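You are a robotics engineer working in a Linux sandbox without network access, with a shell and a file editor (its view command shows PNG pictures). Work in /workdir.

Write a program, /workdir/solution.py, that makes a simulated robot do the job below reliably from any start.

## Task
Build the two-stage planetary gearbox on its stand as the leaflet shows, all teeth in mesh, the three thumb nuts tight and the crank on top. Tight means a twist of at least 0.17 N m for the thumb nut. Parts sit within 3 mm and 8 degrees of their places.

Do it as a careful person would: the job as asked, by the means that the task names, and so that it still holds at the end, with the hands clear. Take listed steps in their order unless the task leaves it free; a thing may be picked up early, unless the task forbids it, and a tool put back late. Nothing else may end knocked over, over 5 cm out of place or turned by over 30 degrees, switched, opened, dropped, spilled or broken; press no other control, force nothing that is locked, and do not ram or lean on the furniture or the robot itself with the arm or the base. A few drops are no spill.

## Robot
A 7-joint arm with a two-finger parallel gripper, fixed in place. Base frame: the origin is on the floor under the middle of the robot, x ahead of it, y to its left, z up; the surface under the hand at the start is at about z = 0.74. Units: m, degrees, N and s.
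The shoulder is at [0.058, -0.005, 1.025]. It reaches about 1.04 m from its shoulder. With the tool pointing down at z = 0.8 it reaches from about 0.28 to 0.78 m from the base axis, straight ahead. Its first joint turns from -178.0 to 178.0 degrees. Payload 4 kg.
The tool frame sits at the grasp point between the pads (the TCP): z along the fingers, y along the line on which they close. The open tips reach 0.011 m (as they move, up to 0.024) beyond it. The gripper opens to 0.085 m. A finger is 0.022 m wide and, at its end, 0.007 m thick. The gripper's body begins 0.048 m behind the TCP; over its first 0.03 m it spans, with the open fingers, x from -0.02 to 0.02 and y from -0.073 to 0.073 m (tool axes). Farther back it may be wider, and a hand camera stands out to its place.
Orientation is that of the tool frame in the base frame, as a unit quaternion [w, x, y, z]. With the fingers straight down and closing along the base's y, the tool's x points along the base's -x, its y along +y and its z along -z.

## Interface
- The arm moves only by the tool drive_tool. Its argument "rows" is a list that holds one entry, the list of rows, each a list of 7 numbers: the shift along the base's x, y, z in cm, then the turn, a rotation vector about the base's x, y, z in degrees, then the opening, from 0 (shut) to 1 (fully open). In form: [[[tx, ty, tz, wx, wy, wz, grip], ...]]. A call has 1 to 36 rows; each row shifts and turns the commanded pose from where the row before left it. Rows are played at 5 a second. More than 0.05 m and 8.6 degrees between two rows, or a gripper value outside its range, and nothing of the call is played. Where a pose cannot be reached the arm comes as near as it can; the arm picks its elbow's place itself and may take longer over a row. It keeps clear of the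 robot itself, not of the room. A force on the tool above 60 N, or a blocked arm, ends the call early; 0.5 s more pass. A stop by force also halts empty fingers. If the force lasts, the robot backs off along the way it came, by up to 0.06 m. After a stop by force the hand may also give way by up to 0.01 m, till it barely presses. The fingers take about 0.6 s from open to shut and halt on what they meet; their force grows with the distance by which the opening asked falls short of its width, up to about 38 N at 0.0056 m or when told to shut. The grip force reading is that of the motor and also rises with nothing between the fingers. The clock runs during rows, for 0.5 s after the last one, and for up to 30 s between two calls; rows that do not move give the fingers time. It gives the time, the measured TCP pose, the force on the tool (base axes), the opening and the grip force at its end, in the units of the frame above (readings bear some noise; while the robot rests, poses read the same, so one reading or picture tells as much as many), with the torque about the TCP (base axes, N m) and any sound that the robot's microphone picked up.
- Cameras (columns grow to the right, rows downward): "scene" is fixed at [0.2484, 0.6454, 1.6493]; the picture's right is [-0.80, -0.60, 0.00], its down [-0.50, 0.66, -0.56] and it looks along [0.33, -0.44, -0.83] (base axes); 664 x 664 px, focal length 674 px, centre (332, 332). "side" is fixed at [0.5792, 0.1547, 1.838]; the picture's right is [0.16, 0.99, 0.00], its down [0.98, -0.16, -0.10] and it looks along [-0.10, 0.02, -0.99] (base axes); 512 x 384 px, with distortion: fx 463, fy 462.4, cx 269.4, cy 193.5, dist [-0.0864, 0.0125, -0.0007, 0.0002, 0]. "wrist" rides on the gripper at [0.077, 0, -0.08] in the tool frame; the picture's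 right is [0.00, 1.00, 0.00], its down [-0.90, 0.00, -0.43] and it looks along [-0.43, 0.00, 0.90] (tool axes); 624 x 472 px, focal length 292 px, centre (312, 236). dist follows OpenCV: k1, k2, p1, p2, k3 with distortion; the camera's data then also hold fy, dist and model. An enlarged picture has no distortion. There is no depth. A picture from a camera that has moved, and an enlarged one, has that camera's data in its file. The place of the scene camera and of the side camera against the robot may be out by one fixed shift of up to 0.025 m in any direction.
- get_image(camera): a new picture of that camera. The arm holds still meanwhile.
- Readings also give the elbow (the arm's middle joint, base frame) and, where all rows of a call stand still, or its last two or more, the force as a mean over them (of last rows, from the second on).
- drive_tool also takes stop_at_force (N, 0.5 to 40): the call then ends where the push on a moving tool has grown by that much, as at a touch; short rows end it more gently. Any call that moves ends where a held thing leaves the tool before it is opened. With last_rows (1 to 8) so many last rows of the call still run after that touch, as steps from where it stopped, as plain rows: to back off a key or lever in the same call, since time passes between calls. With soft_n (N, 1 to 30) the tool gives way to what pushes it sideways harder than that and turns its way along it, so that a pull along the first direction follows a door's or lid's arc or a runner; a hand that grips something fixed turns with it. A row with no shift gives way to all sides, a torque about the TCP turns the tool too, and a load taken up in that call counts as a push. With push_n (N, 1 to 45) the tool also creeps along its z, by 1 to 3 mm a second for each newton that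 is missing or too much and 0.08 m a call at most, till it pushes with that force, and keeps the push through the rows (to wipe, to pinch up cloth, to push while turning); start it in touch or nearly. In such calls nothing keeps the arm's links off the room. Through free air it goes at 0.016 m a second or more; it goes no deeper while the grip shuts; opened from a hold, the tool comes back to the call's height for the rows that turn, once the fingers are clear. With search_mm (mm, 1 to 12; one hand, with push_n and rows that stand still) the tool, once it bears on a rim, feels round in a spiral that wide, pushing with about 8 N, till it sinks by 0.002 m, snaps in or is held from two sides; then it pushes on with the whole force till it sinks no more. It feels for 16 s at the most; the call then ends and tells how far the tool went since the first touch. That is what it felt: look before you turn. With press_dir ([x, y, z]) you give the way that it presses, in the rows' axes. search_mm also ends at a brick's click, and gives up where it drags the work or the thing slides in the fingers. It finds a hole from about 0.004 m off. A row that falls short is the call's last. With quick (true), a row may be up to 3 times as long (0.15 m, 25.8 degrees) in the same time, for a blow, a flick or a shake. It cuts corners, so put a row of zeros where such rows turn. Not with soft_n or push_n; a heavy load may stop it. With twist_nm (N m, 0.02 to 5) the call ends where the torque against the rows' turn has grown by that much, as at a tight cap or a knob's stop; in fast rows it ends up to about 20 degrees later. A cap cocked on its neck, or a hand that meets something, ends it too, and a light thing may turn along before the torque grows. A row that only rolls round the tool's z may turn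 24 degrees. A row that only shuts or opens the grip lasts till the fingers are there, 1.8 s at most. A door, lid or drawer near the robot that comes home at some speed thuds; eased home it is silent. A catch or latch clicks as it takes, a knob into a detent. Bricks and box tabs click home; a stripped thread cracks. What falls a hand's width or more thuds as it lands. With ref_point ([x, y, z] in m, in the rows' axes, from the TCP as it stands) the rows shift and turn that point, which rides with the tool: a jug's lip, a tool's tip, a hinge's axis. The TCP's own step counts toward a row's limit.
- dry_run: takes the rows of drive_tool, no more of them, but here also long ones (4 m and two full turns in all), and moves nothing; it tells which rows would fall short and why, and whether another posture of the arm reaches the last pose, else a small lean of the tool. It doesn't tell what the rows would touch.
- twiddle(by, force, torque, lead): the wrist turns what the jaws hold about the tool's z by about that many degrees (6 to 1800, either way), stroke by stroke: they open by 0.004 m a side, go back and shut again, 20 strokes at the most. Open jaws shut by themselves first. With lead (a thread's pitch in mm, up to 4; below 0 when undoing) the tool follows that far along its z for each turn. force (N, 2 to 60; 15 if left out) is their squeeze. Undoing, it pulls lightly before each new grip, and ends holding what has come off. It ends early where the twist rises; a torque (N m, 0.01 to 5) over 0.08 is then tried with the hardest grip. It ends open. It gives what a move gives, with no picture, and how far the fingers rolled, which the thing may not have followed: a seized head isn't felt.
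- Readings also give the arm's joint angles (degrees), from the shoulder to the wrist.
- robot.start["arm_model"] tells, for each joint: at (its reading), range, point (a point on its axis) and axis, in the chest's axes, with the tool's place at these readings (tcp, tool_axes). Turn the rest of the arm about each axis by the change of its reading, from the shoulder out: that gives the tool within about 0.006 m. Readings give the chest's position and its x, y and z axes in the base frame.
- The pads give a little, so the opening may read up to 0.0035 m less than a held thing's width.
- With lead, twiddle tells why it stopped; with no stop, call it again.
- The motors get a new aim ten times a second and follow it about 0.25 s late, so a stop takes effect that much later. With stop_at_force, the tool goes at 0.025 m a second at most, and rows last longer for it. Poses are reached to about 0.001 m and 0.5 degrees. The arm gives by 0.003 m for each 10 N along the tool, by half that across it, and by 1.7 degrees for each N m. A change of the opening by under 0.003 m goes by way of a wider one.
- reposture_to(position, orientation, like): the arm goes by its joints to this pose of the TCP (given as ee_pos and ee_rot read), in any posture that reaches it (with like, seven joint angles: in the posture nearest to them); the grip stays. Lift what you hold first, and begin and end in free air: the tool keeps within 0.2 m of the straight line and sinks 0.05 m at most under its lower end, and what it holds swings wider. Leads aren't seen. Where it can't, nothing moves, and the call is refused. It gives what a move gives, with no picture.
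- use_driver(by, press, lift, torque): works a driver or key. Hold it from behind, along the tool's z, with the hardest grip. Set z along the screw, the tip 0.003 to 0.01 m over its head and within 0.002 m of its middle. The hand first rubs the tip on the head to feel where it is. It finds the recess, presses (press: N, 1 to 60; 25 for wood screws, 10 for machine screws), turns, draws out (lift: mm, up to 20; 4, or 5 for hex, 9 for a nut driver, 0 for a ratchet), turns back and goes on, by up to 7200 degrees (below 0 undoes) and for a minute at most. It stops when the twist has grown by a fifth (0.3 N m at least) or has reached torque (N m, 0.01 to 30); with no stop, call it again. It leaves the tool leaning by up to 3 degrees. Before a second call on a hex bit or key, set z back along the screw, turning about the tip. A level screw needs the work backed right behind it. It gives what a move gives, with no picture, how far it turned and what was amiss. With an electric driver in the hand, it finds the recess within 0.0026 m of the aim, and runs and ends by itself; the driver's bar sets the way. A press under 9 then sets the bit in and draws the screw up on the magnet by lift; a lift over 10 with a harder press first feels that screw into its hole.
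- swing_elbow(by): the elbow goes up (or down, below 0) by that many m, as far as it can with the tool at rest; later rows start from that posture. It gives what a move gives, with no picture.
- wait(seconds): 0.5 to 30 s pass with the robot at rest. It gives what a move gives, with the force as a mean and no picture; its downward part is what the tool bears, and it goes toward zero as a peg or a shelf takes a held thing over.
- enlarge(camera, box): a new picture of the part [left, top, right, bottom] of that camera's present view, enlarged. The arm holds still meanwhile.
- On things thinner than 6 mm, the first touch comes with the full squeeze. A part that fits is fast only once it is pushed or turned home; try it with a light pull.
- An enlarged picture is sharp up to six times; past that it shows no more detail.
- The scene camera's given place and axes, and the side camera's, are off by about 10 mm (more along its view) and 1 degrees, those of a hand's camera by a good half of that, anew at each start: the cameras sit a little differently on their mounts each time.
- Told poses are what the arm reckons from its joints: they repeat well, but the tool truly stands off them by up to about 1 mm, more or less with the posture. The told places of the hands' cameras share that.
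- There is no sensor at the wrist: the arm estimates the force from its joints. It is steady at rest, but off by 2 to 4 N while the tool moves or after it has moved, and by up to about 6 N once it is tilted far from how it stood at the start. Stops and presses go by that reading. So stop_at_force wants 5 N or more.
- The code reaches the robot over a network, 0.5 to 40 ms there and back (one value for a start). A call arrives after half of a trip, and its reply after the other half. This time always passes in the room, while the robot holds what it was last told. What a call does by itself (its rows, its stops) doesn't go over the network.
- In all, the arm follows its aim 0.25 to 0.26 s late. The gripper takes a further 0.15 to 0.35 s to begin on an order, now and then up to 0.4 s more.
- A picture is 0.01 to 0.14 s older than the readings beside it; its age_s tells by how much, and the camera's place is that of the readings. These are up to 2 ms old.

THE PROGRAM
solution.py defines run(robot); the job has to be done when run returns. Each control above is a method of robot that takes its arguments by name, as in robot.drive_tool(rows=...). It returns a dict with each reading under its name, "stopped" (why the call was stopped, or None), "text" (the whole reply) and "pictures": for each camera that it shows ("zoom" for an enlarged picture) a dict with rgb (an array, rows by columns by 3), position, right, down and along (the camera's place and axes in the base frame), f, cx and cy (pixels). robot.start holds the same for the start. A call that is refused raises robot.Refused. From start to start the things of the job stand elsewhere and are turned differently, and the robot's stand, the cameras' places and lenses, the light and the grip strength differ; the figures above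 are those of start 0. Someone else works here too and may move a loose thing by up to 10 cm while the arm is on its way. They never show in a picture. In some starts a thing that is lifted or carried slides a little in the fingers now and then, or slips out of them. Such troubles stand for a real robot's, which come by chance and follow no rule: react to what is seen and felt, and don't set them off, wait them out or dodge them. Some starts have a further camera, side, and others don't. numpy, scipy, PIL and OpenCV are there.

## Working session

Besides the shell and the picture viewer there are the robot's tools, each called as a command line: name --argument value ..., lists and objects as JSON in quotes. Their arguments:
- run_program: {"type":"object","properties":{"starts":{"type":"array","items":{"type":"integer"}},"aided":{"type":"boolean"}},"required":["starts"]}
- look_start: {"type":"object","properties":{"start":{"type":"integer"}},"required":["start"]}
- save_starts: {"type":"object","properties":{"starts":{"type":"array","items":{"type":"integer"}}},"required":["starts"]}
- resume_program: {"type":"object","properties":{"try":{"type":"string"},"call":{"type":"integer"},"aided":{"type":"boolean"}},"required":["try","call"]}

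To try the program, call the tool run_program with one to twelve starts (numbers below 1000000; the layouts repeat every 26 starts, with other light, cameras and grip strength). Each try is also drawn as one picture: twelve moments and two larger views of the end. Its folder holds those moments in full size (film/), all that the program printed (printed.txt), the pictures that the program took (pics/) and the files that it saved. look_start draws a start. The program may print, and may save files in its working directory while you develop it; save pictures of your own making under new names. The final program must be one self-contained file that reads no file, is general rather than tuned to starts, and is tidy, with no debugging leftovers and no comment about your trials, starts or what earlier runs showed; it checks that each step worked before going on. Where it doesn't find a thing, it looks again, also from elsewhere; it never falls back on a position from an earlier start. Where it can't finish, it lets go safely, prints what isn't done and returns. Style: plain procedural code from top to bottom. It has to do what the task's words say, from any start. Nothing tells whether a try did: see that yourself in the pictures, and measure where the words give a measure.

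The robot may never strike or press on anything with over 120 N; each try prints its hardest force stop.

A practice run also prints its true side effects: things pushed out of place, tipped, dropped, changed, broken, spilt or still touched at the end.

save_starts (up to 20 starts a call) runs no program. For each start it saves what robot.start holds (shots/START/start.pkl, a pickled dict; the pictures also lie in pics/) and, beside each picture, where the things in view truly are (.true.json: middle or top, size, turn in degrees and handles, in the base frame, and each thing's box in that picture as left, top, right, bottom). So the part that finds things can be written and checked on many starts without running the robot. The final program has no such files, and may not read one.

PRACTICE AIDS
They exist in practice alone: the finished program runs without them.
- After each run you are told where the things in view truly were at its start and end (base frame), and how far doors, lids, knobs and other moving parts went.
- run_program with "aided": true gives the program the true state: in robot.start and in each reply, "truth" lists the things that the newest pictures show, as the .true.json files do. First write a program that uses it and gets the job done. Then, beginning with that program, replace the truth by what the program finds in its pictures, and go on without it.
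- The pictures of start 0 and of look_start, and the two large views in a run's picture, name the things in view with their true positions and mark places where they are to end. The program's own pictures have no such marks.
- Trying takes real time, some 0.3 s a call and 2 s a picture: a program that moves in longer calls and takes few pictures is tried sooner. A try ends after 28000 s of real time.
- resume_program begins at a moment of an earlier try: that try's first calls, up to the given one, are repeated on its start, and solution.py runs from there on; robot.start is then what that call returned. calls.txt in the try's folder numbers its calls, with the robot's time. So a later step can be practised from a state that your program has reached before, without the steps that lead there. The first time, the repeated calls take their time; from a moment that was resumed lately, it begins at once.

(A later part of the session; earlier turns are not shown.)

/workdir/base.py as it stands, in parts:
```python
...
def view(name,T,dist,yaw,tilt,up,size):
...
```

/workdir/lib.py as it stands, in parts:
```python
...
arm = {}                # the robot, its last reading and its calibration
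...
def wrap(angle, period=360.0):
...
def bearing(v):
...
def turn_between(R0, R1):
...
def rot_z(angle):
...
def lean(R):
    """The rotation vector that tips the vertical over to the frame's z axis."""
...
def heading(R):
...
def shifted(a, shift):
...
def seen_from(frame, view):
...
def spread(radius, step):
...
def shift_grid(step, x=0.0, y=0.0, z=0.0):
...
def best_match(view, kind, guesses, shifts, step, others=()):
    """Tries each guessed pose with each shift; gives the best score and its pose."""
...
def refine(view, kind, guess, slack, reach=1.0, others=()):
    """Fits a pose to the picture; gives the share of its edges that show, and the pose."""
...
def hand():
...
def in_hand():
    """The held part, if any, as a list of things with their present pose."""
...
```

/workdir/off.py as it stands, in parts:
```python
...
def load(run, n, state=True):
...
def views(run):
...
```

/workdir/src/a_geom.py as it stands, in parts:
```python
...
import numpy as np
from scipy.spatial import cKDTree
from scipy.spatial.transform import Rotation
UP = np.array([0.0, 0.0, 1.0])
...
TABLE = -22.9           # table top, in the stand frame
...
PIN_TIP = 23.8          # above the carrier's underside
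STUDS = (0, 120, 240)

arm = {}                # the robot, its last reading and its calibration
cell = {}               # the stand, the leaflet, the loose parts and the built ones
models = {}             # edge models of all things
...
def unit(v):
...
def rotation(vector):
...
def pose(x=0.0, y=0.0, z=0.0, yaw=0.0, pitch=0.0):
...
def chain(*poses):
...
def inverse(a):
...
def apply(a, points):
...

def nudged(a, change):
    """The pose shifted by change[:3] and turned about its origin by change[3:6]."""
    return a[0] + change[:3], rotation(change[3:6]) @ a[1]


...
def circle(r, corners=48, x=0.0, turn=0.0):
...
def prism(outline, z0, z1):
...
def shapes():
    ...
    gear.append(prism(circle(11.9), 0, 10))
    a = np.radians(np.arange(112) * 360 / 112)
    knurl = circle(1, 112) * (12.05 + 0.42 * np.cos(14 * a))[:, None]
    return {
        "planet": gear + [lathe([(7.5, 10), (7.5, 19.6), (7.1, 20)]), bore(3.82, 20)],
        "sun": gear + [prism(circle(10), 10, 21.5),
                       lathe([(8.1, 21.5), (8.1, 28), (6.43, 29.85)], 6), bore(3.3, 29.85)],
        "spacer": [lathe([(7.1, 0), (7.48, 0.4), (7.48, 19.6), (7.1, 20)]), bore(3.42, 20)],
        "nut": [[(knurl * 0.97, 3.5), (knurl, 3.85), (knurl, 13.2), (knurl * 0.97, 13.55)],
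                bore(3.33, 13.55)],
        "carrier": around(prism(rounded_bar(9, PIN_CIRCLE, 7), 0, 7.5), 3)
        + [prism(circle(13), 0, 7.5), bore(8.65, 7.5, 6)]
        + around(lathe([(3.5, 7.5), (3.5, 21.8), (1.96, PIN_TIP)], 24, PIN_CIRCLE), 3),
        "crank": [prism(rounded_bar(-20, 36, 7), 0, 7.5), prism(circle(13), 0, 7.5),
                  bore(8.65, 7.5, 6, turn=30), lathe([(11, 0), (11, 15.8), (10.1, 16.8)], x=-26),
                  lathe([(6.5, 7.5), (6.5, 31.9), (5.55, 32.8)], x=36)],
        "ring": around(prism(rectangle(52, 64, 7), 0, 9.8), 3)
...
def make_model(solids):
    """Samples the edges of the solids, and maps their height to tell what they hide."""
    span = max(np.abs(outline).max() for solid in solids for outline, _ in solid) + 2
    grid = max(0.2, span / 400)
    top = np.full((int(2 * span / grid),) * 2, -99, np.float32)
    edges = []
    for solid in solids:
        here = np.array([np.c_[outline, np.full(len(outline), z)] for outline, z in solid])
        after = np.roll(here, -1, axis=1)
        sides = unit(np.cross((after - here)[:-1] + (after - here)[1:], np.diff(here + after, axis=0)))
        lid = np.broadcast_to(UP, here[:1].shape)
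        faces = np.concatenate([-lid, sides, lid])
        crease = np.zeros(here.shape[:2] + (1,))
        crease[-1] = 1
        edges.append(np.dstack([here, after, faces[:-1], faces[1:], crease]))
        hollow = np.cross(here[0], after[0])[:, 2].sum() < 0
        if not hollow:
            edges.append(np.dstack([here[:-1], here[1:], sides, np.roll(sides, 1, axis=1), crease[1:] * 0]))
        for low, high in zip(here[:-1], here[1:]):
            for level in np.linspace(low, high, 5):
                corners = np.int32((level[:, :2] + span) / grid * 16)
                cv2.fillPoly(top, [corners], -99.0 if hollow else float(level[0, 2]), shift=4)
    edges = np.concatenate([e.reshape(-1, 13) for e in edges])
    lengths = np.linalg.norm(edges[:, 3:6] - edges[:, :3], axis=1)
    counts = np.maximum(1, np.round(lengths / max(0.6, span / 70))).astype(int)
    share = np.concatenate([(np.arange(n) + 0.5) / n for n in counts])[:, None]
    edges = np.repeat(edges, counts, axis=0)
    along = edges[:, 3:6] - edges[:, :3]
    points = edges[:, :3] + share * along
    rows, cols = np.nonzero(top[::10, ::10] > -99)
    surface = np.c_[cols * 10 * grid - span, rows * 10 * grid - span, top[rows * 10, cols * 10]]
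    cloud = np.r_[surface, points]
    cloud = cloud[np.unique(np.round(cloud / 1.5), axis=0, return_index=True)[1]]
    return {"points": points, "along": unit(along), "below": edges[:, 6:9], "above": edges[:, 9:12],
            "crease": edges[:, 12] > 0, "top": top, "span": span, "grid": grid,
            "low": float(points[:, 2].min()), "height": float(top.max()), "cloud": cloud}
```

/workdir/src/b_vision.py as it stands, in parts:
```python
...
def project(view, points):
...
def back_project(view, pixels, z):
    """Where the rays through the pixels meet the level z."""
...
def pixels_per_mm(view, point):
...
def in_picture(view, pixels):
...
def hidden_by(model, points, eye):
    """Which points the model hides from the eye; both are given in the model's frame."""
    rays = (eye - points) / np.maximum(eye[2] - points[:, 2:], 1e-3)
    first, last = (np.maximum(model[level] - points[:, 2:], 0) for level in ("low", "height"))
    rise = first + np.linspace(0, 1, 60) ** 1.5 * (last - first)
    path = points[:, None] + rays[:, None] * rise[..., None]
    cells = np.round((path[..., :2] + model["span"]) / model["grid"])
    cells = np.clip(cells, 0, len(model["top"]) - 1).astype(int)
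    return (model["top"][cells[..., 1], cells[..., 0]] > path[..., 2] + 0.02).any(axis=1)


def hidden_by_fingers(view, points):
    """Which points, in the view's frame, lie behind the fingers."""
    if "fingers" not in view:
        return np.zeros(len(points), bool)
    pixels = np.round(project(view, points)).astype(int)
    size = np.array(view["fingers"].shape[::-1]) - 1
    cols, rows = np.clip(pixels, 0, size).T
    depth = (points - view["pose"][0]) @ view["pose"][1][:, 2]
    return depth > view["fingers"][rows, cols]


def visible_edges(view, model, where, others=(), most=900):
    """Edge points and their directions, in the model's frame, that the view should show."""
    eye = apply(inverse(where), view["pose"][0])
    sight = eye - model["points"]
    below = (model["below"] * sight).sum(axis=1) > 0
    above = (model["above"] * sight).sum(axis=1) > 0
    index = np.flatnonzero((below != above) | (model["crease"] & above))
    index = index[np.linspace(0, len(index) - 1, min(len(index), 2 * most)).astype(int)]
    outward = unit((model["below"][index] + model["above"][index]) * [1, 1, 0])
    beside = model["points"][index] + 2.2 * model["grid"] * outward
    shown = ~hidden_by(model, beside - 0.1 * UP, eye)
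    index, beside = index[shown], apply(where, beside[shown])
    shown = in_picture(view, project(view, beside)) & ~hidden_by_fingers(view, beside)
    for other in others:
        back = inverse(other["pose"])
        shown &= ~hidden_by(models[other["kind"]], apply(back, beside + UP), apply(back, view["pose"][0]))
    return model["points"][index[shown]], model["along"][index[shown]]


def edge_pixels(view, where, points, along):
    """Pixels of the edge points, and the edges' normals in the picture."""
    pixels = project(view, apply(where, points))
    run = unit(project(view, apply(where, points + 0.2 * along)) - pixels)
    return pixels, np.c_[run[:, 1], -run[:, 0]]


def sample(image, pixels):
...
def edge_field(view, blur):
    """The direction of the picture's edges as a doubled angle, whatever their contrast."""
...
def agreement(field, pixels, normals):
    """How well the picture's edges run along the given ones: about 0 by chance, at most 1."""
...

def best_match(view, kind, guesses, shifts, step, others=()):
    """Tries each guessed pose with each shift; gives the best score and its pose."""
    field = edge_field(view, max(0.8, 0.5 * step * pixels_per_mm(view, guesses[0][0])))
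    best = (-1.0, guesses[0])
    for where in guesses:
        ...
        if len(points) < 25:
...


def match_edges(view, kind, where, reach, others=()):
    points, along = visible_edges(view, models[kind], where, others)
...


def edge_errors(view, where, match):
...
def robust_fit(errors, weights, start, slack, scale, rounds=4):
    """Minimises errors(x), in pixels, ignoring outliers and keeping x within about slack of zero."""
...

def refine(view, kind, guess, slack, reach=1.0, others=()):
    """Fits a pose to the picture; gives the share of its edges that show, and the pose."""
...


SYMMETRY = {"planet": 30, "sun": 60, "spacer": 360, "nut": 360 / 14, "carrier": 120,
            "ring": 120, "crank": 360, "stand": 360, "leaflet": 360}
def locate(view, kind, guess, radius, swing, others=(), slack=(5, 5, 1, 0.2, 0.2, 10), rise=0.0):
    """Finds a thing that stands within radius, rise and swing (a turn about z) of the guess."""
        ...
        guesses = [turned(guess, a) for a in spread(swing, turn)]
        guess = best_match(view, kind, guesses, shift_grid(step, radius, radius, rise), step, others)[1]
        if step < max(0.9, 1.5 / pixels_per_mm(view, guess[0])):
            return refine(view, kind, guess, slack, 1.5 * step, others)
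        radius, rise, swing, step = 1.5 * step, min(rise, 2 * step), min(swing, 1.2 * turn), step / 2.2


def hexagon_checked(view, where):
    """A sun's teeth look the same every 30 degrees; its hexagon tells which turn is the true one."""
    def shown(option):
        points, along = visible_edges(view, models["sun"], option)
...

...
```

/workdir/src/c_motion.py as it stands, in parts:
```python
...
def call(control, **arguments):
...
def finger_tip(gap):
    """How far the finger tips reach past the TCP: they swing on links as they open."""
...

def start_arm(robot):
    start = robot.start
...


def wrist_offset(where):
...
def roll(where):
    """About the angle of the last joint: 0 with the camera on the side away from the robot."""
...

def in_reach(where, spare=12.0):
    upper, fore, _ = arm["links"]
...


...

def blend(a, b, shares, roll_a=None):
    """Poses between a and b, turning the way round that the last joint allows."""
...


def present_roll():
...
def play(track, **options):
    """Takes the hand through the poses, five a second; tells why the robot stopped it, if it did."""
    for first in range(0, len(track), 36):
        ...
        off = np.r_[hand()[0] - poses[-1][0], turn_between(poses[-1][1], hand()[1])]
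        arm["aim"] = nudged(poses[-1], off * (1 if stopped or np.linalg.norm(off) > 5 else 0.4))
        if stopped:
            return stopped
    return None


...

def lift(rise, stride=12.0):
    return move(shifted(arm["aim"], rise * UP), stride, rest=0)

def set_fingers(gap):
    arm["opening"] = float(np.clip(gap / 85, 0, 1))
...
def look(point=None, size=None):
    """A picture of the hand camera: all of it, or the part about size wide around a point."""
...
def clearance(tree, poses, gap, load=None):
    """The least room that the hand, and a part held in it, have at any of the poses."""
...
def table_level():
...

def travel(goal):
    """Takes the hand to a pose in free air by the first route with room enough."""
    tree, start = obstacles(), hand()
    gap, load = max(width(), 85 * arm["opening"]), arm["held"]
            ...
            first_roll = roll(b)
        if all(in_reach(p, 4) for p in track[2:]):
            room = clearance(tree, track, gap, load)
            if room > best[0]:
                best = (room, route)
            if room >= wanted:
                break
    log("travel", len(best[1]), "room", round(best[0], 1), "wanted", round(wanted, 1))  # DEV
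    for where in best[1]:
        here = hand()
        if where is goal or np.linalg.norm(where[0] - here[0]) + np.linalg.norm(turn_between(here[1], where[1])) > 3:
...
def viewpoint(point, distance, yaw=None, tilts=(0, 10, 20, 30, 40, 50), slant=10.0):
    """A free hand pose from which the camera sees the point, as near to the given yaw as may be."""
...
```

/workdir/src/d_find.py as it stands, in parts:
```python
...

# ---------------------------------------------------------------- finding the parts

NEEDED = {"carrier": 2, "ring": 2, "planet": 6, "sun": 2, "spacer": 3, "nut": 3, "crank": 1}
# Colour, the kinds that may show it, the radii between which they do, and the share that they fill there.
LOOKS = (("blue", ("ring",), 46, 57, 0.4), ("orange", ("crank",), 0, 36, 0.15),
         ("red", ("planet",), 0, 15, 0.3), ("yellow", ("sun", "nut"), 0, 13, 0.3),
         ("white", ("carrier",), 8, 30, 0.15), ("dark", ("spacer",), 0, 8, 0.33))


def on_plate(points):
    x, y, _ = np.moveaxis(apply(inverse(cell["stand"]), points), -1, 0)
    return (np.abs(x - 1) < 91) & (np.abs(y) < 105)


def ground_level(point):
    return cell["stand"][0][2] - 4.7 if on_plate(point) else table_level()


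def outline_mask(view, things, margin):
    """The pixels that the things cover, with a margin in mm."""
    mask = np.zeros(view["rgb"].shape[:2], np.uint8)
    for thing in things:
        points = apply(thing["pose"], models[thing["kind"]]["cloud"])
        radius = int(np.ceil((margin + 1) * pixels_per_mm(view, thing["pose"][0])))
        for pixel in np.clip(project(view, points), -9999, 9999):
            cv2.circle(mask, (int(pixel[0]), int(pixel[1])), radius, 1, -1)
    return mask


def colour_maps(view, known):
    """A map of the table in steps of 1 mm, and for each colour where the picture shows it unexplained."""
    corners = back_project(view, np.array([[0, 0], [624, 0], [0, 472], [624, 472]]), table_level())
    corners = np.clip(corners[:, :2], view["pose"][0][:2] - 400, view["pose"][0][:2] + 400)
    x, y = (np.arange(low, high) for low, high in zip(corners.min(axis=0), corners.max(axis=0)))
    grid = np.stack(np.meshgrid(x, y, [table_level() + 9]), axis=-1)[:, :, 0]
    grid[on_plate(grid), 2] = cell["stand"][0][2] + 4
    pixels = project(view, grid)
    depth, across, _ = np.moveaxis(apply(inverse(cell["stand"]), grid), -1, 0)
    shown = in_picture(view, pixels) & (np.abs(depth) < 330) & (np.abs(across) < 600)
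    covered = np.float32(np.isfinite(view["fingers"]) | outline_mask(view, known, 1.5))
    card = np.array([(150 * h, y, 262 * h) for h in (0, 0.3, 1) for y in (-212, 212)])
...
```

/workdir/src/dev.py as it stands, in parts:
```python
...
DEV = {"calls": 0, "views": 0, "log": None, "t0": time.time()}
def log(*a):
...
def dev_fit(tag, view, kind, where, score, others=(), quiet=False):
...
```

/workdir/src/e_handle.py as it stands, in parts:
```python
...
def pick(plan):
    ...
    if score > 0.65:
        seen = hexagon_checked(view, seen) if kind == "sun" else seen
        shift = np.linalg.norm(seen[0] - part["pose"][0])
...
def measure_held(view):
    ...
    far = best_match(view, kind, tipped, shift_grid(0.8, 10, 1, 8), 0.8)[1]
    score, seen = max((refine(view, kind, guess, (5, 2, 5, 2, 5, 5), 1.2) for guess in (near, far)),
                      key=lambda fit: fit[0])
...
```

View /workdir/tmp/m.png

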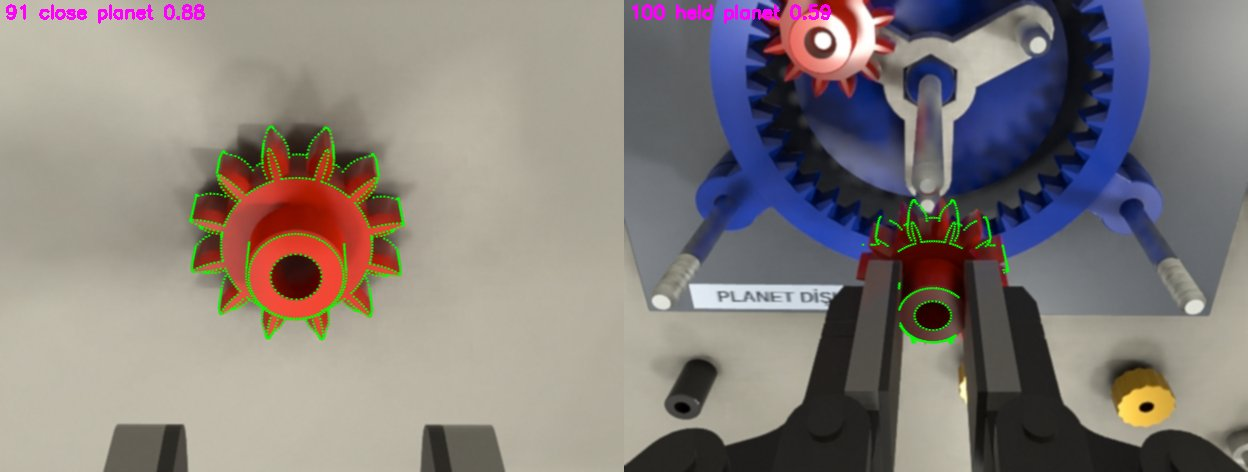

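```bash
cd /workdir; export OMP_NUM_THREADS=1 OPENBLAS_NUM_THREADS=1; cat > t7.py <<'E'
from off import *
import re
d=pickle.load(open('shots/0/start.pkl','rb'))
for k,v in d['arm_model'].items(): print(k,v)
R=[]
for f in sorted(glob.glob('runs/01[12]_start*/log.txt')):
    run=f[:-8]; close=None
    for l in open(f):
        if 'fit close planet' in l: close=l
        if 'fit held planet' in l and close:
            n=int(l.split()[0][1:]); close=None
            v=load(run,n); v=seen_from(hand(),v); b=arm['held']['pose']
            if np.linalg.norm(lean(b[1]))>3: continue
            g=best_match(v,'planet',[(b[0],b[1]@rot_z(a)) for a in spread(15,3)],shift_grid(0.4,3,1.6),0.4)[1]
            s,seen=refine(v,'planet',g,(5,2,5,2,5,5),1.2)
            R.append((round(wrap(heading(b[1])-7.5,30)+7.5),round(wrap(turn_between(b[1],seen[1])[2],30),1)))
for k in sorted(set(r[0] for r in R)): print(k,[r[1] for r in R if r[0]==k])
E
python3 t7.py
```

```text
at [-23.9, 18.96, -58.23, 92.48, 16.42, 77.76, 143.61]
range [[-175.0, 175.0], [-126.0, 126.0], [-175.0, 175.0], [2.0, 145.0], [-175.0, 175.0], [-117.0, 117.0], [-175.0, 175.0]]
point [[0.06, 0.0, -0.1284], [0.0578, -0.0049, 0.0], [0.1177, -0.0384, 0.199], [0.1769, -0.061, 0.3997], [0.3374, 0.0651, 0.3573], [0.4206, 0.1268, 0.3348], [0.4205, 0.1269, 0.1674]]
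axis [[0.0, 0.0, 1.0], [0.4052, 0.9142, 0.0], [-0.2971, 0.1317, -0.9457], [-0.5216, 0.8072, 0.2763], [-0.7861, -0.5806, 0.2119], [-0.5941, 0.8044, 0.0001], [0.0, -0.0001, 1.0]]
slides [False, False, False, False, False, False, False]
tcp [0.4205, 0.127, 0.0253]
tool_axes [[-1.0, -0.001, 0.0], [-0.001, 1.0, 0.0001], [0.0, 0.0001, -1.0]]
0 [np.float64(0.5), np.float64(0.1), np.float64(0.8), np.float64(-0.0), np.float64(8.2), np.float64(-0.4), np.float64(-1.6), np.float64(-0.4), np.float64(-0.7), np.float64(0.6), np.float64(-0.7), np.float64(0.0), np.float64(-0.1), np.float64(-0.0), np.float64(-1.2), np.float64(0.8), np.float64(0.2), np.float64(0.6), np.float64(-0.5), np.float64(-0.1), np.float64(-0.1), np.float64(-0.4), np.float64(1.1), np.float64(0.8), np.float64(0.8), np.float64(-0.7), np.float64(0.7), np.float64(-0.5), np.float64(-0.1), np.float64(-0.0), np.float64(0.1), np.float64(-0.1), np.float64(0.6), np.float64(1.0), np.float64(-0.5), np.float64(-0.7), np.float64(-0.5), np.float64(-0.6), np.float64(0.4), np.float64(-0.2), np.float64(1.1), np.float64(-0.3), np.float64(-1.4), np.float64(0.1), np.float64(0.9), np.float64(-0.6)]
15 [np.float64(-0.0), np.float64(0.9), np.float64(0.3), np.float64(-1.1), np.float64(-0.1), np.float64(-0.1), np.float64(-2.1), np.float64(1.0), np.float64(1.5), np.float64(-0.4), np.float64(0.0), np.float64(-0.1), np.float64(0.1), np.float64(-0.6), np.float64(-0.8), np.float64(0.2), np.float64(-0.7), np.float64(9.2), np.float64(0.6), np.float64(0.3), np.float64(0.6), np.float64(0.5), np.float64(1.1), np.float64(0.9), np.float64(-0.6), np.float64(-0.1), np.float64(0.2), np.float64(-0.9), np.float64(0.5), np.float64(-0.0), np.float64(0.7), np.float64(-0.8), np.float64(0.2), np.float64(-0.5), np.float64(1.0), np.float64(-0.1), np.float64(14.6)]
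```

```bash
cd /workdir; cp -r src tmp/src_012; python3 - <<'E'
p='src/a_geom.py'; s=open(p).read()
s=s.replace('''def nudged(a, change):''','''def spun(a, angle):
    """The pose turned about its own z axis."""
    return a[0], a[1] @ rot_z(angle)


def nudged(a, change):''')
s=s.replace('''        "nut": [[(knurl * 0.97, 3.5),''','''        "nut": [prism(circle(6.5, 32), 0, 3.5),
                [(knurl * 0.97, 3.5),''')
s=s.replace('''    """Samples the edges of the solids, and maps their height to tell what they hide."""''','''    """Samples the edges of the solids, and maps their tops and bottoms to tell what they hide."""''')
s=s.replace('''    edges = []
    for solid in solids:
''','''    bottom = -top
    edges = []
    for solid in solids:
''')
s=s.replace('''        crease[-1] = 1
''','''        crease[[0, -1]] = 1
''')
s=s.replace('''                cv2.fillPoly(top, [corners], -99.0 if hollow else float(level[0, 2]), shift=4)
''','''                inside = cv2.fillPoly(np.zeros(top.shape, np.uint8), [corners], 1, shift=4) > 0
                top[inside] = -99 if hollow else level[0, 2]
                bottom[inside] = np.minimum(bottom[inside], level[0, 2])
''')
s=s.replace('''            "crease": edges[:, 12] > 0, "top": top, "span": span, "grid": grid,
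            "low": float(points[:, 2].min()), "height": float(top.max()), "cloud": cloud}''','''            "crease": edges[:, 12] > 0, "top": top, "bottom": bottom, "span": span, "grid": grid,
            "box": np.array([points.min(axis=0), points.max(axis=0)]), "height": float(top.max()),
            "cloud": cloud, "middle": cloud.mean(axis=0)}''')
open(p,'w').write(s)

p='src/b_vision.py'; s=open(p).read()
a=s.index('    rays = (eye - points) / np.maximum'); b=s.index('def hidden_by_fingers')
s=s[:a]+'''    rays = eye - points + 1e-9
    bounds = (model["box"][:, None] - points) / rays
    first, last = np.maximum(bounds.min(axis=0).max(axis=1), 0), bounds.max(axis=0).min(axis=1)
    hidden = first < last
    shares = first[hidden, None] + np.linspace(0, 1, 60) ** 1.5 * (last - first)[hidden, None]
    path = points[hidden, None] + rays[hidden, None] * shares[..., None]
    cols, rows = np.moveaxis(np.round((path[..., :2] + model["span"]) / model["grid"]).astype(int), -1, 0)
    inside = (model["top"][rows, cols] > path[..., 2] + 0.02) & (model["bottom"][rows, cols] < path[..., 2] - 0.02)
    hidden[hidden] = inside.any(axis=1)
    return hidden


'''+s[b:]
a=s.index('def visible_edges'); b=s.index('def edge_pixels')
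s=s[:a]+'''def in_sight(view, points, others=()):
    """Which points the picture shows, with neither the fingers nor the other things in front."""
    shown = in_picture(view, project(view, points)) & ~hidden_by_fingers(view, points)
    for other in others:
        back = inverse(other["pose"])
        shown &= ~hidden_by(models[other["kind"]], apply(back, points + UP), apply(back, view["pose"][0]))
    return shown


def visible_edges(view, model, where, others=(), most=900):
    """Edge points and their directions, in the model's frame, that the view should show."""
    eye = apply(inverse(where), view["pose"][0])
    sight = eye - model["points"]
    below = (model["below"] * sight).sum(axis=1) > 0
    above = (model["above"] * sight).sum(axis=1) > 0
    index = np.flatnonzero((below != above) | (model["crease"] & above))
    index = index[np.linspace(0, len(index) - 1, min(len(index), 2 * most)).astype(int)]
    normals = model["below"][index] + model["above"][index]
    beside = model["points"][index] + 2.2 * model["grid"] * unit(normals * [1, 1, 0])
    shown = ~hidden_by(model, beside - 0.1 * np.sign(normals) * UP, eye)
    index = index[shown][in_sight(view, apply(where, beside[shown]), others)]
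    return model["points"][index], model["along"][index]


'''+s[b:]
a=s.index('def refine('); b=s.index('SYMMETRY =')
s=s[:a]+'''def refine(views, kind, guess, slack, reach=1.0, others=()):
    """Fits a pose to pictures; gives the share of its edges that show in them, and the pose."""
    def matched(reaches):
        found = [match_edges(view, kind, nudged(guess, change), r, others) for view, r in zip(views, reaches)]
        return [(view, match) for view, match in zip(views, found) if match]

    def errors(x):
        return np.concatenate([edge_errors(view, nudged(guess, x), match) for view, match in pairs])

    change = np.zeros(6)
    scales = np.array([pixels_per_mm(view, guess[0]) for view in views])
    for share, least in ((1, 2.5), (0.6, 2), (0.35, 1.8), (0.2, 1.5)):
        reaches = np.maximum(share * reach * scales, least)
        pairs = matched(reaches)
        if not pairs:
            return 0.0, guess
        weights = np.concatenate([match["weights"] for _, match in pairs])
        change = robust_fit(errors, weights * 150 / len(weights), change, slack, max(0.4, reaches.mean() / 4))
    close = [match["close"] for _, match in matched([2.0] * len(views))]
    return (float(np.concatenate(close).mean()) if close else 0.0), nudged(guess, change)


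'''+s[b:]
s=s.replace('return refine(view, kind, guess, slack, 1.5 * step, others)','return refine([view], kind, guess, slack, 1.5 * step, others)')
s=s.replace('''def hexagon_checked(view, where):''','''def hexagon_checked(views, where):''')
a=s.index('    def shown(option):')
s=s[:a]+'''    def shown(view, option):
        points, along = visible_edges(view, models["sun"], option)
        top = points[:, 2] > 22
        pixels, normals = edge_pixels(view, option, points[top], along[top])
        return agreement(edge_field(view, 0.8), pixels, normals)[0] if top.sum() > 9 else 0

    return max([where, spun(where, 30)], key=lambda option: sum(shown(view, option) for view in views))
'''
open(p,'w').write(s)

import re
for p in ('src/d_find.py','src/e_handle.py','src/f_build.py'):
    s=open(p).read()
    s=s.replace('refine(view,','refine([view],').replace('hexagon_checked(view,','hexagon_checked([view],')
    open(p,'w').write(s)
E
export OMP_NUM_THREADS=1 OPENBLAS_NUM_THREADS=1; python3 mk.py lib; cat > t7.py <<'E'
import time; t=time.time()
from off import *
print('models',time.time()-t)
import re
# regression: rerun logged fits
run='runs/012_start6'
D={}
for l in open(run+'/log.txt'):
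    m=re.match(r'\[(\d+) .*fit (close|built|base|follow|cal) (\w+) ([\d.]+) \[(.*?)\] yaw (\S+) lean',l)
    if not m: continue
    n=int(m[1]); v=load(run,n); w=pose(*map(float,m[5].split()),float(m[6]))
    if m[2] in('built','follow'): continue
    others=cell['built']+in_hand() if m[2]=='base' else ()
    s,seen=refine([v],m[3],w,(1,1,0.15,0.05,0.05,3),1.0,others)
    D.setdefault((m[2],m[3]),[]).append((float(m[4]),s,np.linalg.norm(seen[0]-w[0])))
for k,v in D.items(): print(k,len(v),np.mean(v,0),np.max(v,0)[2].round(2))
# exact roll against joint 7
E
python3 t7.py; ls runs/012_start7/f0359*
```

```text
models 0.9492814540863037
('cal', 'stand') 8 [0.92 0.88 0.03] 0.08
('close', 'carrier') 2 [0.96 0.96 0.01] 0.02
('base', 'stand') 44 [0.85 0.85 0.05] 0.51
('close', 'ring') 2 [0.92 0.92 0.03] 0.04
('close', 'planet') 8 [0.9  0.9  0.04] 0.08
('close', 'sun') 2 [0.91 0.89 0.02] 0.03
('close', 'spacer') 3 [0.73 0.74 0.05] 0.08
('close', 'nut') 3 [0.86 0.86 0.03] 0.07
('close', 'crank') 1 [0.9  0.9  0.02] 0.02
runs/012_start7/f0359_152_held_nut.jpg
```

```bash
cd /workdir; python3 - <<'E'
p='src/c_motion.py'; s=open(p).read()
a=s.index('def in_reach('); b=s.index('def blend(')
s=s[:a]+'''def in_reach(where, spare=12.0, most_roll=180.0):
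    """Whether the arm gets to a pose with its elbow up and its wrist bent the usual way."""
    upper, fore, _ = arm["links"]
    wrist = wrist_offset(where)
    distance = np.linalg.norm(wrist)
    if not 280 < distance < upper + fore - spare or np.hypot(*wrist[:2]) < 215:
        return False
    line = wrist / distance
    along = (distance ** 2 + upper ** 2 - fore ** 2) / (2 * distance)
    forearm = unit(wrist - along * line - np.sqrt(upper ** 2 - along ** 2) * unit(UP - line[2] * line))
    bend = np.cross(where[1][:, 2], forearm)
    return bool(forearm @ where[1][:, 2] < np.cos(np.radians(72)) and bend @ unit(np.cross(UP, line)) > 0.08
                and abs(bearing((bend @ where[1])[[1, 0]])) <= most_roll)


def usable(where, spare=12.0):
    return in_reach(where, spare, 160) and abs(roll(where)) < 155


'''+s[b:]
s=s.replace('''        arm["aim"] = nudged(poses[-1], off * (1 if stopped or np.linalg.norm(off) > 5 else 0.4))
        if stopped:
            return stopped
    return None
''','''        stopped = stopped or (np.linalg.norm(off) > 6 and "fell short")
        arm["aim"] = nudged(poses[-1], off * (1 if stopped else 0.4))
        if stopped:
            return stopped
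    return None
''')
s=s.replace('''"""Takes the hand through the poses, five a second; tells why the robot stopped it, if it did."""''','''"""Takes the hand through the poses, five a second; tells why it didn't get there, if it didn't."""''')
a=s.index('def lift('); b=s.index('def set_fingers(')
s=s[:a]+'''def slide(shift, stride=12.0, **options):
    """Shifts the hand without turning it."""
    count = int(np.linalg.norm(shift) / stride) + 1
    return play([shifted(arm["aim"], share * shift) for share in np.r_[np.arange(count) + 0.5, count] / count], **options)


'''+s[b:]
s=s.replace('''def travel(goal):
    """Takes the hand to a pose in free air by the first route with room enough."""
''','''def right_the_wrist():
    """Takes the arm back to its first posture, high above the work."""
    start = arm["robot"].start
    home = np.array(start["ee_pos"]) * 1000
    slide(max(0, home[2] - hand()[0][2]) * UP, 30)
    slide(home - hand()[0], 30)
    call("reposture_to", position=start["ee_pos"], orientation=start["ee_rot"], like=start["joint angles"])
    arm["aim"] = hand()


def travel(goal):
    """Takes the hand to a pose in free air by the first route with room enough."""
    if arm["reading"]["joint angles"][5] < -5:
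        right_the_wrist()
''')
s=s.replace('''def start_arm(robot):''','''def pad_corners(gap):
    """The corners of the finger tips, in the hand frame."""
    return np.array([(x, y * (gap / 2 + 7), -finger_tip(gap)) for x in (-11, 11) for y in (-1, 1)])


def start_arm(robot):''')
open(p,'w').write(s)
E
export OMP_NUM_THREADS=1 OPENBLAS_NUM_THREADS=1; python3 mk.py lib; cat > t7.py <<'E'
from off import *
import re
for s in (7,10,33):
    run=f'runs/012_start{s}'; load(run,views(run)[0])
    rows=[]
    for l in open(run+'/trace.txt'):
        g=[[float(x) for x in t.split(',')] for t in re.findall(r'\[([^\]]*)\]',l)]
        arm['reading']={'ee_pos':g[0],'ee_rot':g[1]}; h=hand(); j=g[-1]
        upper, fore, _ = arm["links"]; wrist = wrist_offset(h); distance = np.linalg.norm(wrist); line = wrist / distance
        along = (distance ** 2 + upper ** 2 - fore ** 2) / (2 * distance)
        forearm = unit(wrist - along * line - np.sqrt(max(0,upper ** 2 - along ** 2)) * unit(UP - line[2] * line))
        bend = np.cross(h[1][:, 2], forearm)
        rows.append([int(l.split()[0]),np.linalg.norm(lean(h[1])),j[2],j[4],j[5],j[6],roll(h),bearing((bend @ h[1])[[1, 0]]),bend @ unit(np.cross(UP, line)),in_reach(h,4)])
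    rows=np.array(rows)
    print(s,'not in reach:'); print(rows[rows[:,-1]==0][:8])
    if s==10: print(rows[(rows[:,1]>20)&(np.abs(rows[:,2])<15)][::4][:8])
E
python3 t7.py
```

```text
7 not in reach:
[[ 254.     34.95  -16.5    89.     10.7   -83.3    -0.85  -28.75    0.01    0.  ]
 [ 256.     35.09  -17.4   107.9    10.7  -100.3     0.57  162.87   -0.05    0.  ]
 [ 257.     35.16  -19.3   110.4    12.3  -101.8     0.35  170.28   -0.06    0.  ]
 [ 258.     35.19  -19.6   110.8    12.5  -102.1     0.55  168.02   -0.06    0.  ]
 [ 259.     35.19  -21.2    75.4    12.8   -67.5     0.64   12.01    0.07    0.  ]
 [ 285.     52.06   68.2    41.9   -30.3  -105.3   -31.66 -161.19   -0.41    0.  ]
 [ 287.     51.94   67.3    38.    -31.2  -104.4   -31.74 -164.1    -0.44    0.  ]
 [ 288.     52.06   67.1    36.9   -31.3  -104.1   -31.74 -165.21   -0.45    0.  ]]
10 not in reach:
[]
[[  7.    25.08   6.9  -33.1   62.   113.3   94.06 109.94   0.76   1.  ]
 [302.    25.25   6.7  -41.2   28.1   64.    30.41  56.39   0.37   1.  ]]
33 not in reach:
[[ 284.     35.06    0.5    32.3    -0.1   -32.9    -0.64  -89.8     0.      0.  ]
 [ 286.     34.93    3.2    31.7    -3.    -32.9    -0.27 -167.32   -0.05    0.  ]
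 [ 287.     34.97    4.     31.3    -3.9   -32.9    -0.22 -171.99   -0.06    0.  ]
 [ 288.     34.97    4.1    31.3    -4.1   -32.9    -0.2  -172.46   -0.06    0.  ]
 [ 289.     35.1    -3.5    32.1     4.9   -30.8    -0.16   -6.79    0.07    0.  ]
 [ 315.     52.22   50.4    14.4   -21.6   -66.4   -32.12 -161.85   -0.41    0.  ]
 [ 317.     51.99   49.9    11.8   -22.6   -66.8   -32.78 -164.12   -0.44    0.  ]
 [ 318.     52.15   49.9    11.1   -23.1   -66.8   -32.93 -164.92   -0.45    0.  ]]
```

```bash
cd /workdir; git init -q . 2>/dev/null; mv src/f_build.py src/g_build.py; mv src/e_handle.py src/f_handle.py; python3 - <<'E'
p='src/b_vision.py'; s=open(p).read()
a=s.index('def best_match('); b=s.index('def match_edges(')
s=s[:a]+'''def rank_poses(views, kind, guesses, shifts, step, others=(), most=250):
    """Each guessed pose with the shift that suits the pictures' edges best, the best pose first."""
    fields = [edge_field(view, max(0.8, 0.5 * step * pixels_per_mm(view, guesses[0][0]))) for view in views]
    ranked = []
    for where in guesses:
        scores = np.zeros(len(shifts))
        for view, field in zip(views, fields):
            points, along = visible_edges(view, models[kind], where, others, most)
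            if len(points) > most / 10:
                normals = edge_pixels(view, where, points, along)[1]
                scores += agreement(field, project(view, apply(where, points) + shifts[:, None]), normals)
        ranked.append((scores.max(), shifted(where, shifts[scores.argmax()] * scores.any())))
    return [where for _, where in sorted(ranked, key=lambda entry: -entry[0])]


'''+s[b:]
s=s.replace('guess = best_match(view, kind, guesses, shift_grid(step, radius, radius, rise), step, others)[1]','guess = rank_poses([view], kind, guesses, shift_grid(step, radius, radius, rise), step, others)[0]')
open(p,'w').write(s)

p='src/c_motion.py'; s=open(p).read()
s=s.replace('''        if all(in_reach(p, 4) for p in track[2:]):
            room = clearance(tree, track, gap, load)
            if room > best[0]:
                best = (room, route)
            if room >= wanted:
                break
''','''        room = clearance(tree, track, gap, load)
        if not all(in_reach(p, 4) for p in track[2:]):
            room = min(room, wanted) - 15
        if room > best[0]:
            best = (room, route)
        if room >= wanted:
            break
''')
open(p,'w').write(s)

p='src/d_find.py'; s=open(p).read()
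a=s.index('# ---------------------------------------------------------------- finding the parts')
s=s[:a]+'''# ---------------------------------------------------------------- finding the parts

NEEDED = {"carrier": 2, "ring": 2, "planet": 6, "sun": 2, "spacer": 3, "nut": 3, "crank": 1}
COLOUR = {"carrier": "white", "ring": "blue", "planet": "red", "sun": "yellow", "spacer": "dark",
          "nut": "yellow", "crank": "orange"}
# The radii between which an upright part shows its colour, and the least share that it fills there.
PATCHES = {"blue": (46, 57, 0.4), "orange": (0, 36, 0.15), "red": (0, 15, 0.3), "yellow": (0, 13, 0.3),
           "white": (8, 30, 0.15), "dark": (0, 8, 0.33)}


def on_plate(points):
    x, y, _ = np.moveaxis(apply(inverse(cell["stand"]), points), -1, 0)
    return (np.abs(x - 1) < 91) & (np.abs(y) < 105)


def ground_level(point):
    return cell["stand"][0][2] - 4.7 if on_plate(point) else table_level()


def body(thing):
    return apply(thing["pose"], models[thing["kind"]]["cloud"])


def fixed_things():
    return cell["built"] + [{"kind": "stand", "pose": cell["stand"]}]


def forget(part):
    cell["loose"] = [p for p in cell["loose"] if p is not part]


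def count(kind):
    return sum(p["kind"] == kind for p in cell["loose"] + cell["built"] + in_hand())


def cover(view, clouds, margin):
    """The pixels that clouds of points cover, with a margin in mm."""
    mask = np.zeros(view["rgb"].shape[:2], np.uint8)
    for points in clouds:
        radius = int(np.ceil((margin + 1) * pixels_per_mm(view, points.mean(axis=0))))
        for pixel in np.clip(project(view, points), -9999, 9999):
            cv2.circle(mask, (int(pixel[0]), int(pixel[1])), radius, 1, -1)
    return mask


def taken_up(view, clouds):
    """The pixels that show the fingers, the leaflet or the given clouds."""
    mask = np.float32(np.isfinite(view["fingers"]) | cover(view, clouds, 1.5))
    card = apply(cell["leaflet"], [(150 * h, y, 262 * h) for h in (0, 0.3, 1) for y in (-212, 212)])
    card = card[(card - view["pose"][0]) @ view["pose"][1][:, 2] > 20]
    if len(card) > 2:
        cv2.fillConvexPoly(mask, cv2.convexHull(np.int32(np.clip(project(view, card), -9999, 9999))), 1.0)
    return mask


def colour_masks(rgb, scale):
    """Where each colour shows in a picture with scale pixels to the mm, in which the table is plain grey."""
    def disc(size):
        return cv2.getStructuringElement(cv2.MORPH_ELLIPSE, (int(size * scale / 2) * 2 + 1,) * 2)

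    hue, saturation, value = np.moveaxis(cv2.cvtColor(np.float32(rgb), cv2.COLOR_RGB2HSV), -1, 0)
    hue, coloured = wrap(hue), (saturation > 0.3) & (value > 0.2)
    plain = cv2.dilate(np.uint8(coloured & (value > 0.3)), disc(7)) == 0
    return {"blue": coloured & (np.abs(hue + 130) < 25) & (saturation > 0.42),
            "red": coloured & (np.abs(hue + 3) < 13), "orange": coloured & (np.abs(hue - 17) < 8),
            "yellow": coloured & (np.abs(hue - 47) < 20),
            "white": ~coloured & (value > 1.17 * cv2.morphologyEx(value, cv2.MORPH_OPEN, disc(31))),
            "dark": plain & (value < 0.68 * np.minimum(1.1, cv2.morphologyEx(value, cv2.MORPH_CLOSE, disc(31))))}


def colour_maps(view):
    """A map of the table in steps of 1 mm, and for each colour where the picture shows it unexplained."""
    corners = back_project(view, np.array([[0, 0], [624, 0], [0, 472], [624, 472]]), table_level())
    corners = np.clip(corners[:, :2], view["pose"][0][:2] - 400, view["pose"][0][:2] + 400)
    x, y = (np.arange(low, high) for low, high in zip(corners.min(axis=0), corners.max(axis=0)))
    grid = np.stack(np.meshgrid(x, y, [table_level() + 9]), axis=-1)[:, :, 0]
    grid[on_plate(grid), 2] = cell["stand"][0][2] + 4
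    pixels = project(view, grid)
    depth, across, _ = np.moveaxis(apply(inverse(cell["stand"]), grid), -1, 0)
    shown = in_picture(view, pixels) & (np.abs(depth) < 330) & (np.abs(across) < 600)
    shown &= sample(taken_up(view, map(body, cell["loose"] + cell["built"] + in_hand())), pixels) < 0.5
    rgb, table = sample(view["rgb"], pixels), shown & ~on_plate(grid)
    if table.sum() > 20000 or "grey" not in cell:
        cell["grey"] = np.median(rgb[table], axis=0)
    return grid, {colour: np.float32(mask & shown) for colour, mask in colour_masks(rgb / cell["grey"], 1).items()}


def well_seen(view, part, others=()):
    return in_sight(view, body(part), others).mean() > 0.75


def spot_parts(view):
    """The upright parts that a picture shows beside the known ones."""
    grid, maps = colour_maps(view)
    pixels, found = project(view, grid), []
    for colour, (inner, outer, share) in PATCHES.items():
        radius = np.hypot(*np.mgrid[-outer - 12:outer + 13, -outer - 12:outer + 13])
        inside, outside = (radius >= inner) & (radius <= outer), np.abs(radius - outer - 9) < 3
        kernel = np.float32(inside / inside.sum() - (colour in ("white", "dark")) * outside / outside.sum())
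        for _ in range(10):
            filled = cv2.filter2D(maps[colour], -1, kernel, borderType=cv2.BORDER_CONSTANT)
            filled = cv2.GaussianBlur(filled, (0, 0), 2)
            if filled.max() < share:
                break
            place = grid[np.unravel_index(filled.argmax(), filled.shape)]
            guess = pose(place[0], place[1], ground_level(place))
            score, where, kind = max(((*locate(view, kind, guess, 16 if outer > 20 else 8, 180), kind)
                                      for kind in COLOUR if COLOUR[kind] == colour), key=lambda fit: fit[0])
            dev_fit("spot", view, kind, where, score, quiet=True)  # DEV
            maps[colour][np.linalg.norm(grid - place, axis=-1) < outer + 4] = 0
            part = {"kind": kind, "pose": pose(*where[0][:2], ground_level(place), heading(where[1]))}
            if score > 0.66 and well_seen(view, part):
                found.append(part)
                taken = sample(cover(view, [body(part)], 2), pixels) > 0
                for mask in maps.values():
                    mask[taken] = 0
    return found


def note_parts(view):
    """Brings the list of loose parts up to date with a picture."""
    for part in cell["loose"]:
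        if well_seen(view, part, fixed_things() + in_hand()):
            if refine([view], part["kind"], part["pose"], (3, 3, 1, 0.2, 0.2, 5), 3)[0] < 0.45:
                log("GONE", part["kind"], part["pose"][0])  # DEV
                forget(part)
    for part in spot_parts(view):
        cell["loose"] = [p for p in cell["loose"] if np.linalg.norm(p["pose"][0] - part["pose"][0]) > 12] + [part]


def look_over(point, turn=0.0):
    """Notes the upright parts around a point of the table; gives the picture, or None."""
    where = viewpoint(point, 330, heading(cell["stand"][1]) + turn, (10, 20, 30, 40, 50), 12)
    if where is None or travel(where):
        return None
    view = look(point, 290)
    note_parts(view)
    return view


def survey_points():
    """Points all over the table, in three rounds, each with a turn of the camera."""
    rounds = ((0, ((20, -170), (110, -350), (-120, -340), (-120, -110), (-120, 110), (-120, 330), (110, 330), (20, 170))),
              (70, ((160, 250), (0, 430), (-90, 220), (-150, 0), (0, 0), (-90, -220), (0, -470), (160, -260))),
              (-70, ((170, -450), (0, -280), (-180, -480), (-200, -200), (-200, 200), (-180, 450), (0, 280), (170, 450))))
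    return [(apply(cell["stand"], [x, y, TABLE]), turn) for turn, points in rounds for x, y in points]


def survey():
    """Looks over the table, and again from elsewhere, until all parts are found."""
    for point, turn in survey_points():
        if any(count(kind) < needed for kind, needed in NEEDED.items()):
            look_over(point, turn)
'''
open(p,'w').write(s)
E
cat > src/e_stray.py <<'E'


# ---------------------------------------------------------------- finding a part that has fallen

def stain(view, kind):
    """Where a picture shows a kind's colour although no known thing accounts for it."""
    colour, scale = COLOUR[kind], pixels_per_mm(view, back_project(view, view["centre"] * 0 + 270, table_level()))
    small = cv2.resize(view["rgb"], None, fx=min(1, 1.5 / scale), fy=min(1, 1.5 / scale), interpolation=cv2.INTER_AREA)
    mask = cv2.resize(np.float32(colour_masks(small / cell["grey"], min(scale, 1.5))[colour]), view["rgb"].shape[1::-1])
    clouds = [body(p) for p in cell["loose"] + cell["built"] if COLOUR[p["kind"]] == colour]
    if colour == "blue":
        stand = models["stand"]["cloud"]
        clouds.append(apply(cell["stand"], stand[(stand[:, 2] > -4) & (stand[:, 2] < 9)]))
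    return mask * (1 - taken_up(view, clouds))


def stain_places(view, kind):
    """Points of the table behind the largest stains of a kind's colour."""
    mask, places = stain(view, kind), []
    for _ in range(2):
        size = 0.4 * models[kind]["span"] * pixels_per_mm(view, back_project(view, [312, 236], table_level()))
        filled = cv2.GaussianBlur(mask, (0, 0), size, borderType=cv2.BORDER_CONSTANT)
        if filled.max() > 0.12:
            pixel = np.unravel_index(filled.argmax(), filled.shape)[::-1]
            place = back_project(view, pixel, table_level() + 10)
            places.append(back_project(view, pixel, ground_level(place) + (30 if on_plate(place) else 10)))
            cv2.circle(mask, tuple(map(int, pixel)), int(4 * size), 0, -1)
    return places


def stain_middle(views, masks, kind, point):
    """The middle of the space near a point that all pictures show in the part's colour."""
    span = models[kind]["span"]
    across, heights = spread(span + 50, 3), np.arange(table_level(), table_level() + 115, 3)
    space = np.stack(np.meshgrid(point[0] + across, point[1] + across, heights), axis=-1)
    filled = np.ones(space.shape[:3])
    for view, mask in zip(views, masks):
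        filled *= sample(mask, project(view, space).reshape(len(across), -1, 2)).reshape(filled.shape)
    filled[on_plate(space) & (space[..., 2] < cell["stand"][0][2] - 4)] = 0
    middle = space[np.unravel_index(gaussian_filter(filled, span / 7, mode="constant").argmax(), filled.shape)]
    for _ in range(3):
        weights = filled * (np.linalg.norm(space - middle, axis=-1) < 1.2 * span) + 1e-12
        middle = (space * weights[..., None]).sum(axis=(0, 1, 2)) / weights.sum()
    return middle


def attitudes(kind):
    """Orientations spread over all the ways in which a part may lie."""
    period = {"sun": 30}.get(kind, SYMMETRY[kind])
    spins = [0] if kind == "spacer" else np.arange(0, period, 7.5)
    found = []
    for tilt in range(0, 91 if kind in EITHER_WAY_UP else 181, 15):
        for way in np.linspace(0, 360, max(1, round(24 * np.sin(np.radians(tilt)))), endpoint=False):
            found += [rotation(rot_z(way)[:, 0] * tilt) @ rot_z(spin) for spin in spins]
    return found


def fit_any_way(views, kind, point, seeds=()):
    """The score and the pose of a part that lies near a point in any way."""
    model, others = models[kind], fixed_things()
    masks = []
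    for view in views:
        # What the built parts hide may or may not have the colour.
        hidden = np.maximum(cover(view, map(body, cell["built"]), 0), np.isfinite(view["fingers"]))
        mask = np.maximum(stain(view, kind), np.float32(0.3 * hidden + 0.02))
        masks.append(cv2.GaussianBlur(mask, (0, 0), 1.2 * pixels_per_mm(view, point)))
    middle = stain_middle(views, masks, kind, point)
    points = model["cloud"][np.linspace(0, len(model["cloud"]) - 1, 80).astype(int)]
    shifts = shift_grid(model["span"] / 8, *[model["span"] / 8] * 3)

    def colour_fit(where):
        moved = apply(where, points) + shifts[:, None]
        fills = sum(sample(mask, project(view, moved)).mean(axis=1) for view, mask in zip(views, masks))
        return fills.max() / len(views), shifted(where, shifts[fills.argmax()])

    guesses = sorted((colour_fit((middle - R @ model["middle"], R)) for R in attitudes(kind)), key=lambda fit: -fit[0])
    guesses = [where for _, where in guesses[:400]]
    guesses = rank_poses(views, kind, guesses, shift_grid(1.5, 3, 3, 3), 1.5, most=100)[:25]
    guesses = rank_poses(views, kind, guesses, shift_grid(1.5, 4.5, 4.5, 4.5), 1.5, others)[:8] + list(seeds)
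    fits = []
    for where in guesses:
        for reach in (4, 2):
            score, where = refine(views, kind, where, (9, 9, 9, 15, 15, 15), reach, others)
        log("      option", score, colour_fit(where)[0], where[0], where[1][:, 2])  # DEV
        fits.append((score * min(1, colour_fit(where)[0] / 0.35), where))
    score, where = max(fits, key=lambda fit: fit[0])
    return score, hexagon_checked(views, where) if kind == "sun" else right_way_up(kind, where)


def right_way_up(kind, where):
    """The same pose with z upward, for a part that is the same either way up."""
    if kind in EITHER_WAY_UP and where[1][2, 2] < 0:
        return chain(where, (models[kind]["height"] * UP, rotation([180, 0, 0])))
    return where


def examine(kind, point, seeds=()):
    """Looks at a point from several sides, and notes the part that lies there if it finds one."""
    views, outward = [], bearing(point - arm["shoulder"])
    for turn, tilts in ((-120, (0, 10, 20, 35)), (0, (0, 10, 20, 35)), (0, (40, 50, 30)), (120, (0, 10, 20, 35))):
        where = viewpoint(point, 240, outward + turn * np.sign(-present_roll() if turn < 0 else outward_sign), tilts, 22)
        if where is not None and not travel(where):
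            views.append(look(point, 2 * models[kind]["span"] + 110))
    if len(views) < 2:
        return False
    score, where = fit_any_way(views, kind, point, seeds)
    for view in views:  # DEV
        dev_fit("stray", view, kind, where, score, fixed_things())  # DEV
    if score > 0.55:
        if np.linalg.norm(lean(where[1])) < 3 and abs(where[0][2] - ground_level(where[0])) < 2:
            where = pose(*where[0][:2], ground_level(where[0]), heading(where[1]))
        cell["loose"].append({"kind": kind, "pose": where})
    return score > 0.55


def search(kind, near):
    """Looks for a part that has fallen or been moved: first near a point, then all over the table."""
    arm["opening"] = 1.0
    near = np.array([near[0], near[1], ground_level(near)])
    for point, turn in [(near, 0), (near, 100)] + survey_points():
        known = [p for p in cell["loose"] if p["kind"] == kind]
        view = look_over(point, turn)
        for part in cell["loose"]:
            if part["kind"] == kind and not any(part is p for p in known):
                forget(part)
                if examine(kind, body(part).mean(axis=0), [part["pose"]]) and count(kind) >= NEEDED[kind]:
                    return True
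        for place in stain_places(view, kind) if view else []:
            if examine(kind, place) and count(kind) >= NEEDED[kind]:
                return True
    return False
E
python3 - <<'E'
p='/workdir/src/e_stray.py'; s=open(p).read()
s=s.replace('''    views, outward = [], bearing(point - arm["shoulder"])
''','''    views, outward, side = [], bearing(point - arm["shoulder"]), np.copysign(1, present_roll())
''')
s=s.replace('''((-120, (0, 10, 20, 35)), (0, (0, 10, 20, 35)), (0, (40, 50, 30)), (120, (0, 10, 20, 35))):
        where = viewpoint(point, 240, outward + turn * np.sign(-present_roll() if turn < 0 else outward_sign), tilts, 22)''','''((100, (0, 10, 20, 35)), (0, (0, 10, 20, 35)), (0, (40, 50, 30)), (-100, (0, 10, 20, 35))):
        where = viewpoint(point, 240, outward + side * turn, tilts, 22)''')
s=s.replace('back_project(view, view["centre"] * 0 + 270, table_level())','back_project(view, [312, 236], table_level())')
open(p,'w').write(s)
p='/workdir/src/a_geom.py'; s=open(p).read()
s=s.replace('from scipy.spatial import cKDTree','from scipy.ndimage import gaussian_filter\nfrom scipy.spatial import cKDTree')
s=s.replace('STUDS = (0, 120, 240)\n','STUDS = (0, 120, 240)\nEITHER_WAY_UP = ("spacer", "ring")\n')
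open(p,'w').write(s)
E
```

```text
(no output)
```

```bash
cd /workdir; rm -rf .git; ls src; wc -l src/*.py; grep -n 'best_match\|lift(\|whole_in_picture\|survey(\|look_over(\|outline_mask' src/*.py
```

```text
a_geom.py
b_vision.py
c_motion.py
d_find.py
dev.py
e_stray.py
f_handle.py
g_build.py
w_run.py
x_acc.py
x_build.py
x_nut.py
x_survey.py
  220 src/a_geom.py
  228 src/b_vision.py
  289 src/c_motion.py
  253 src/d_find.py
   64 src/dev.py
  131 src/e_stray.py
  219 src/f_handle.py
  180 src/g_build.py
   39 src/w_run.py
   19 src/x_acc.py
   24 src/x_build.py
   56 src/x_nut.py
   15 src/x_survey.py
 1737 total
src/d_find.py:231:def look_over(point, turn=0.0):
src/d_find.py:249:def survey():
src/d_find.py:253:            look_over(point, turn)
src/dev.py:49:    lift(50)
src/e_stray.py:122:        view = look_over(point, turn)
src/f_handle.py:103:            lift(APPROACH)
src/f_handle.py:107:    look_over(part["pose"][0])
src/f_handle.py:117:    near = best_match(view, kind, [before], shift_grid(0.4, 3, 1.6), 0.4)[1]
src/f_handle.py:118:    far = best_match(view, kind, tipped, shift_grid(0.8, 10, 1, 8), 0.8)[1]
src/f_handle.py:160:    lift(rise)
src/f_handle.py:180:        look_over(place[0])
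src/f_handle.py:210:            if not survey(lambda: any(p["kind"] == kind for p in cell["loose"])):
src/g_build.py:113:    lift(goal[0][2] + above - hand()[0][2])
src/g_build.py:123:    found = best_match(view, kind, guesses, shift_grid(0.6, 1.2, 1.2, 11), 0.6, others)[1]
src/g_build.py:166:            lift(clear)
src/g_build.py:179:            lift(AXLE_TIP + 14 - step["place"][0][2], 6)
src/w_run.py:10:    survey(lambda: all(count(kind) >= needed for kind, needed in NEEDED.items()))
src/x_build.py:15:            log("survey", survey(lambda: all(count(k) >= n for k, n in NEEDED.items())), {k: count(k) for k in NEEDED})
```

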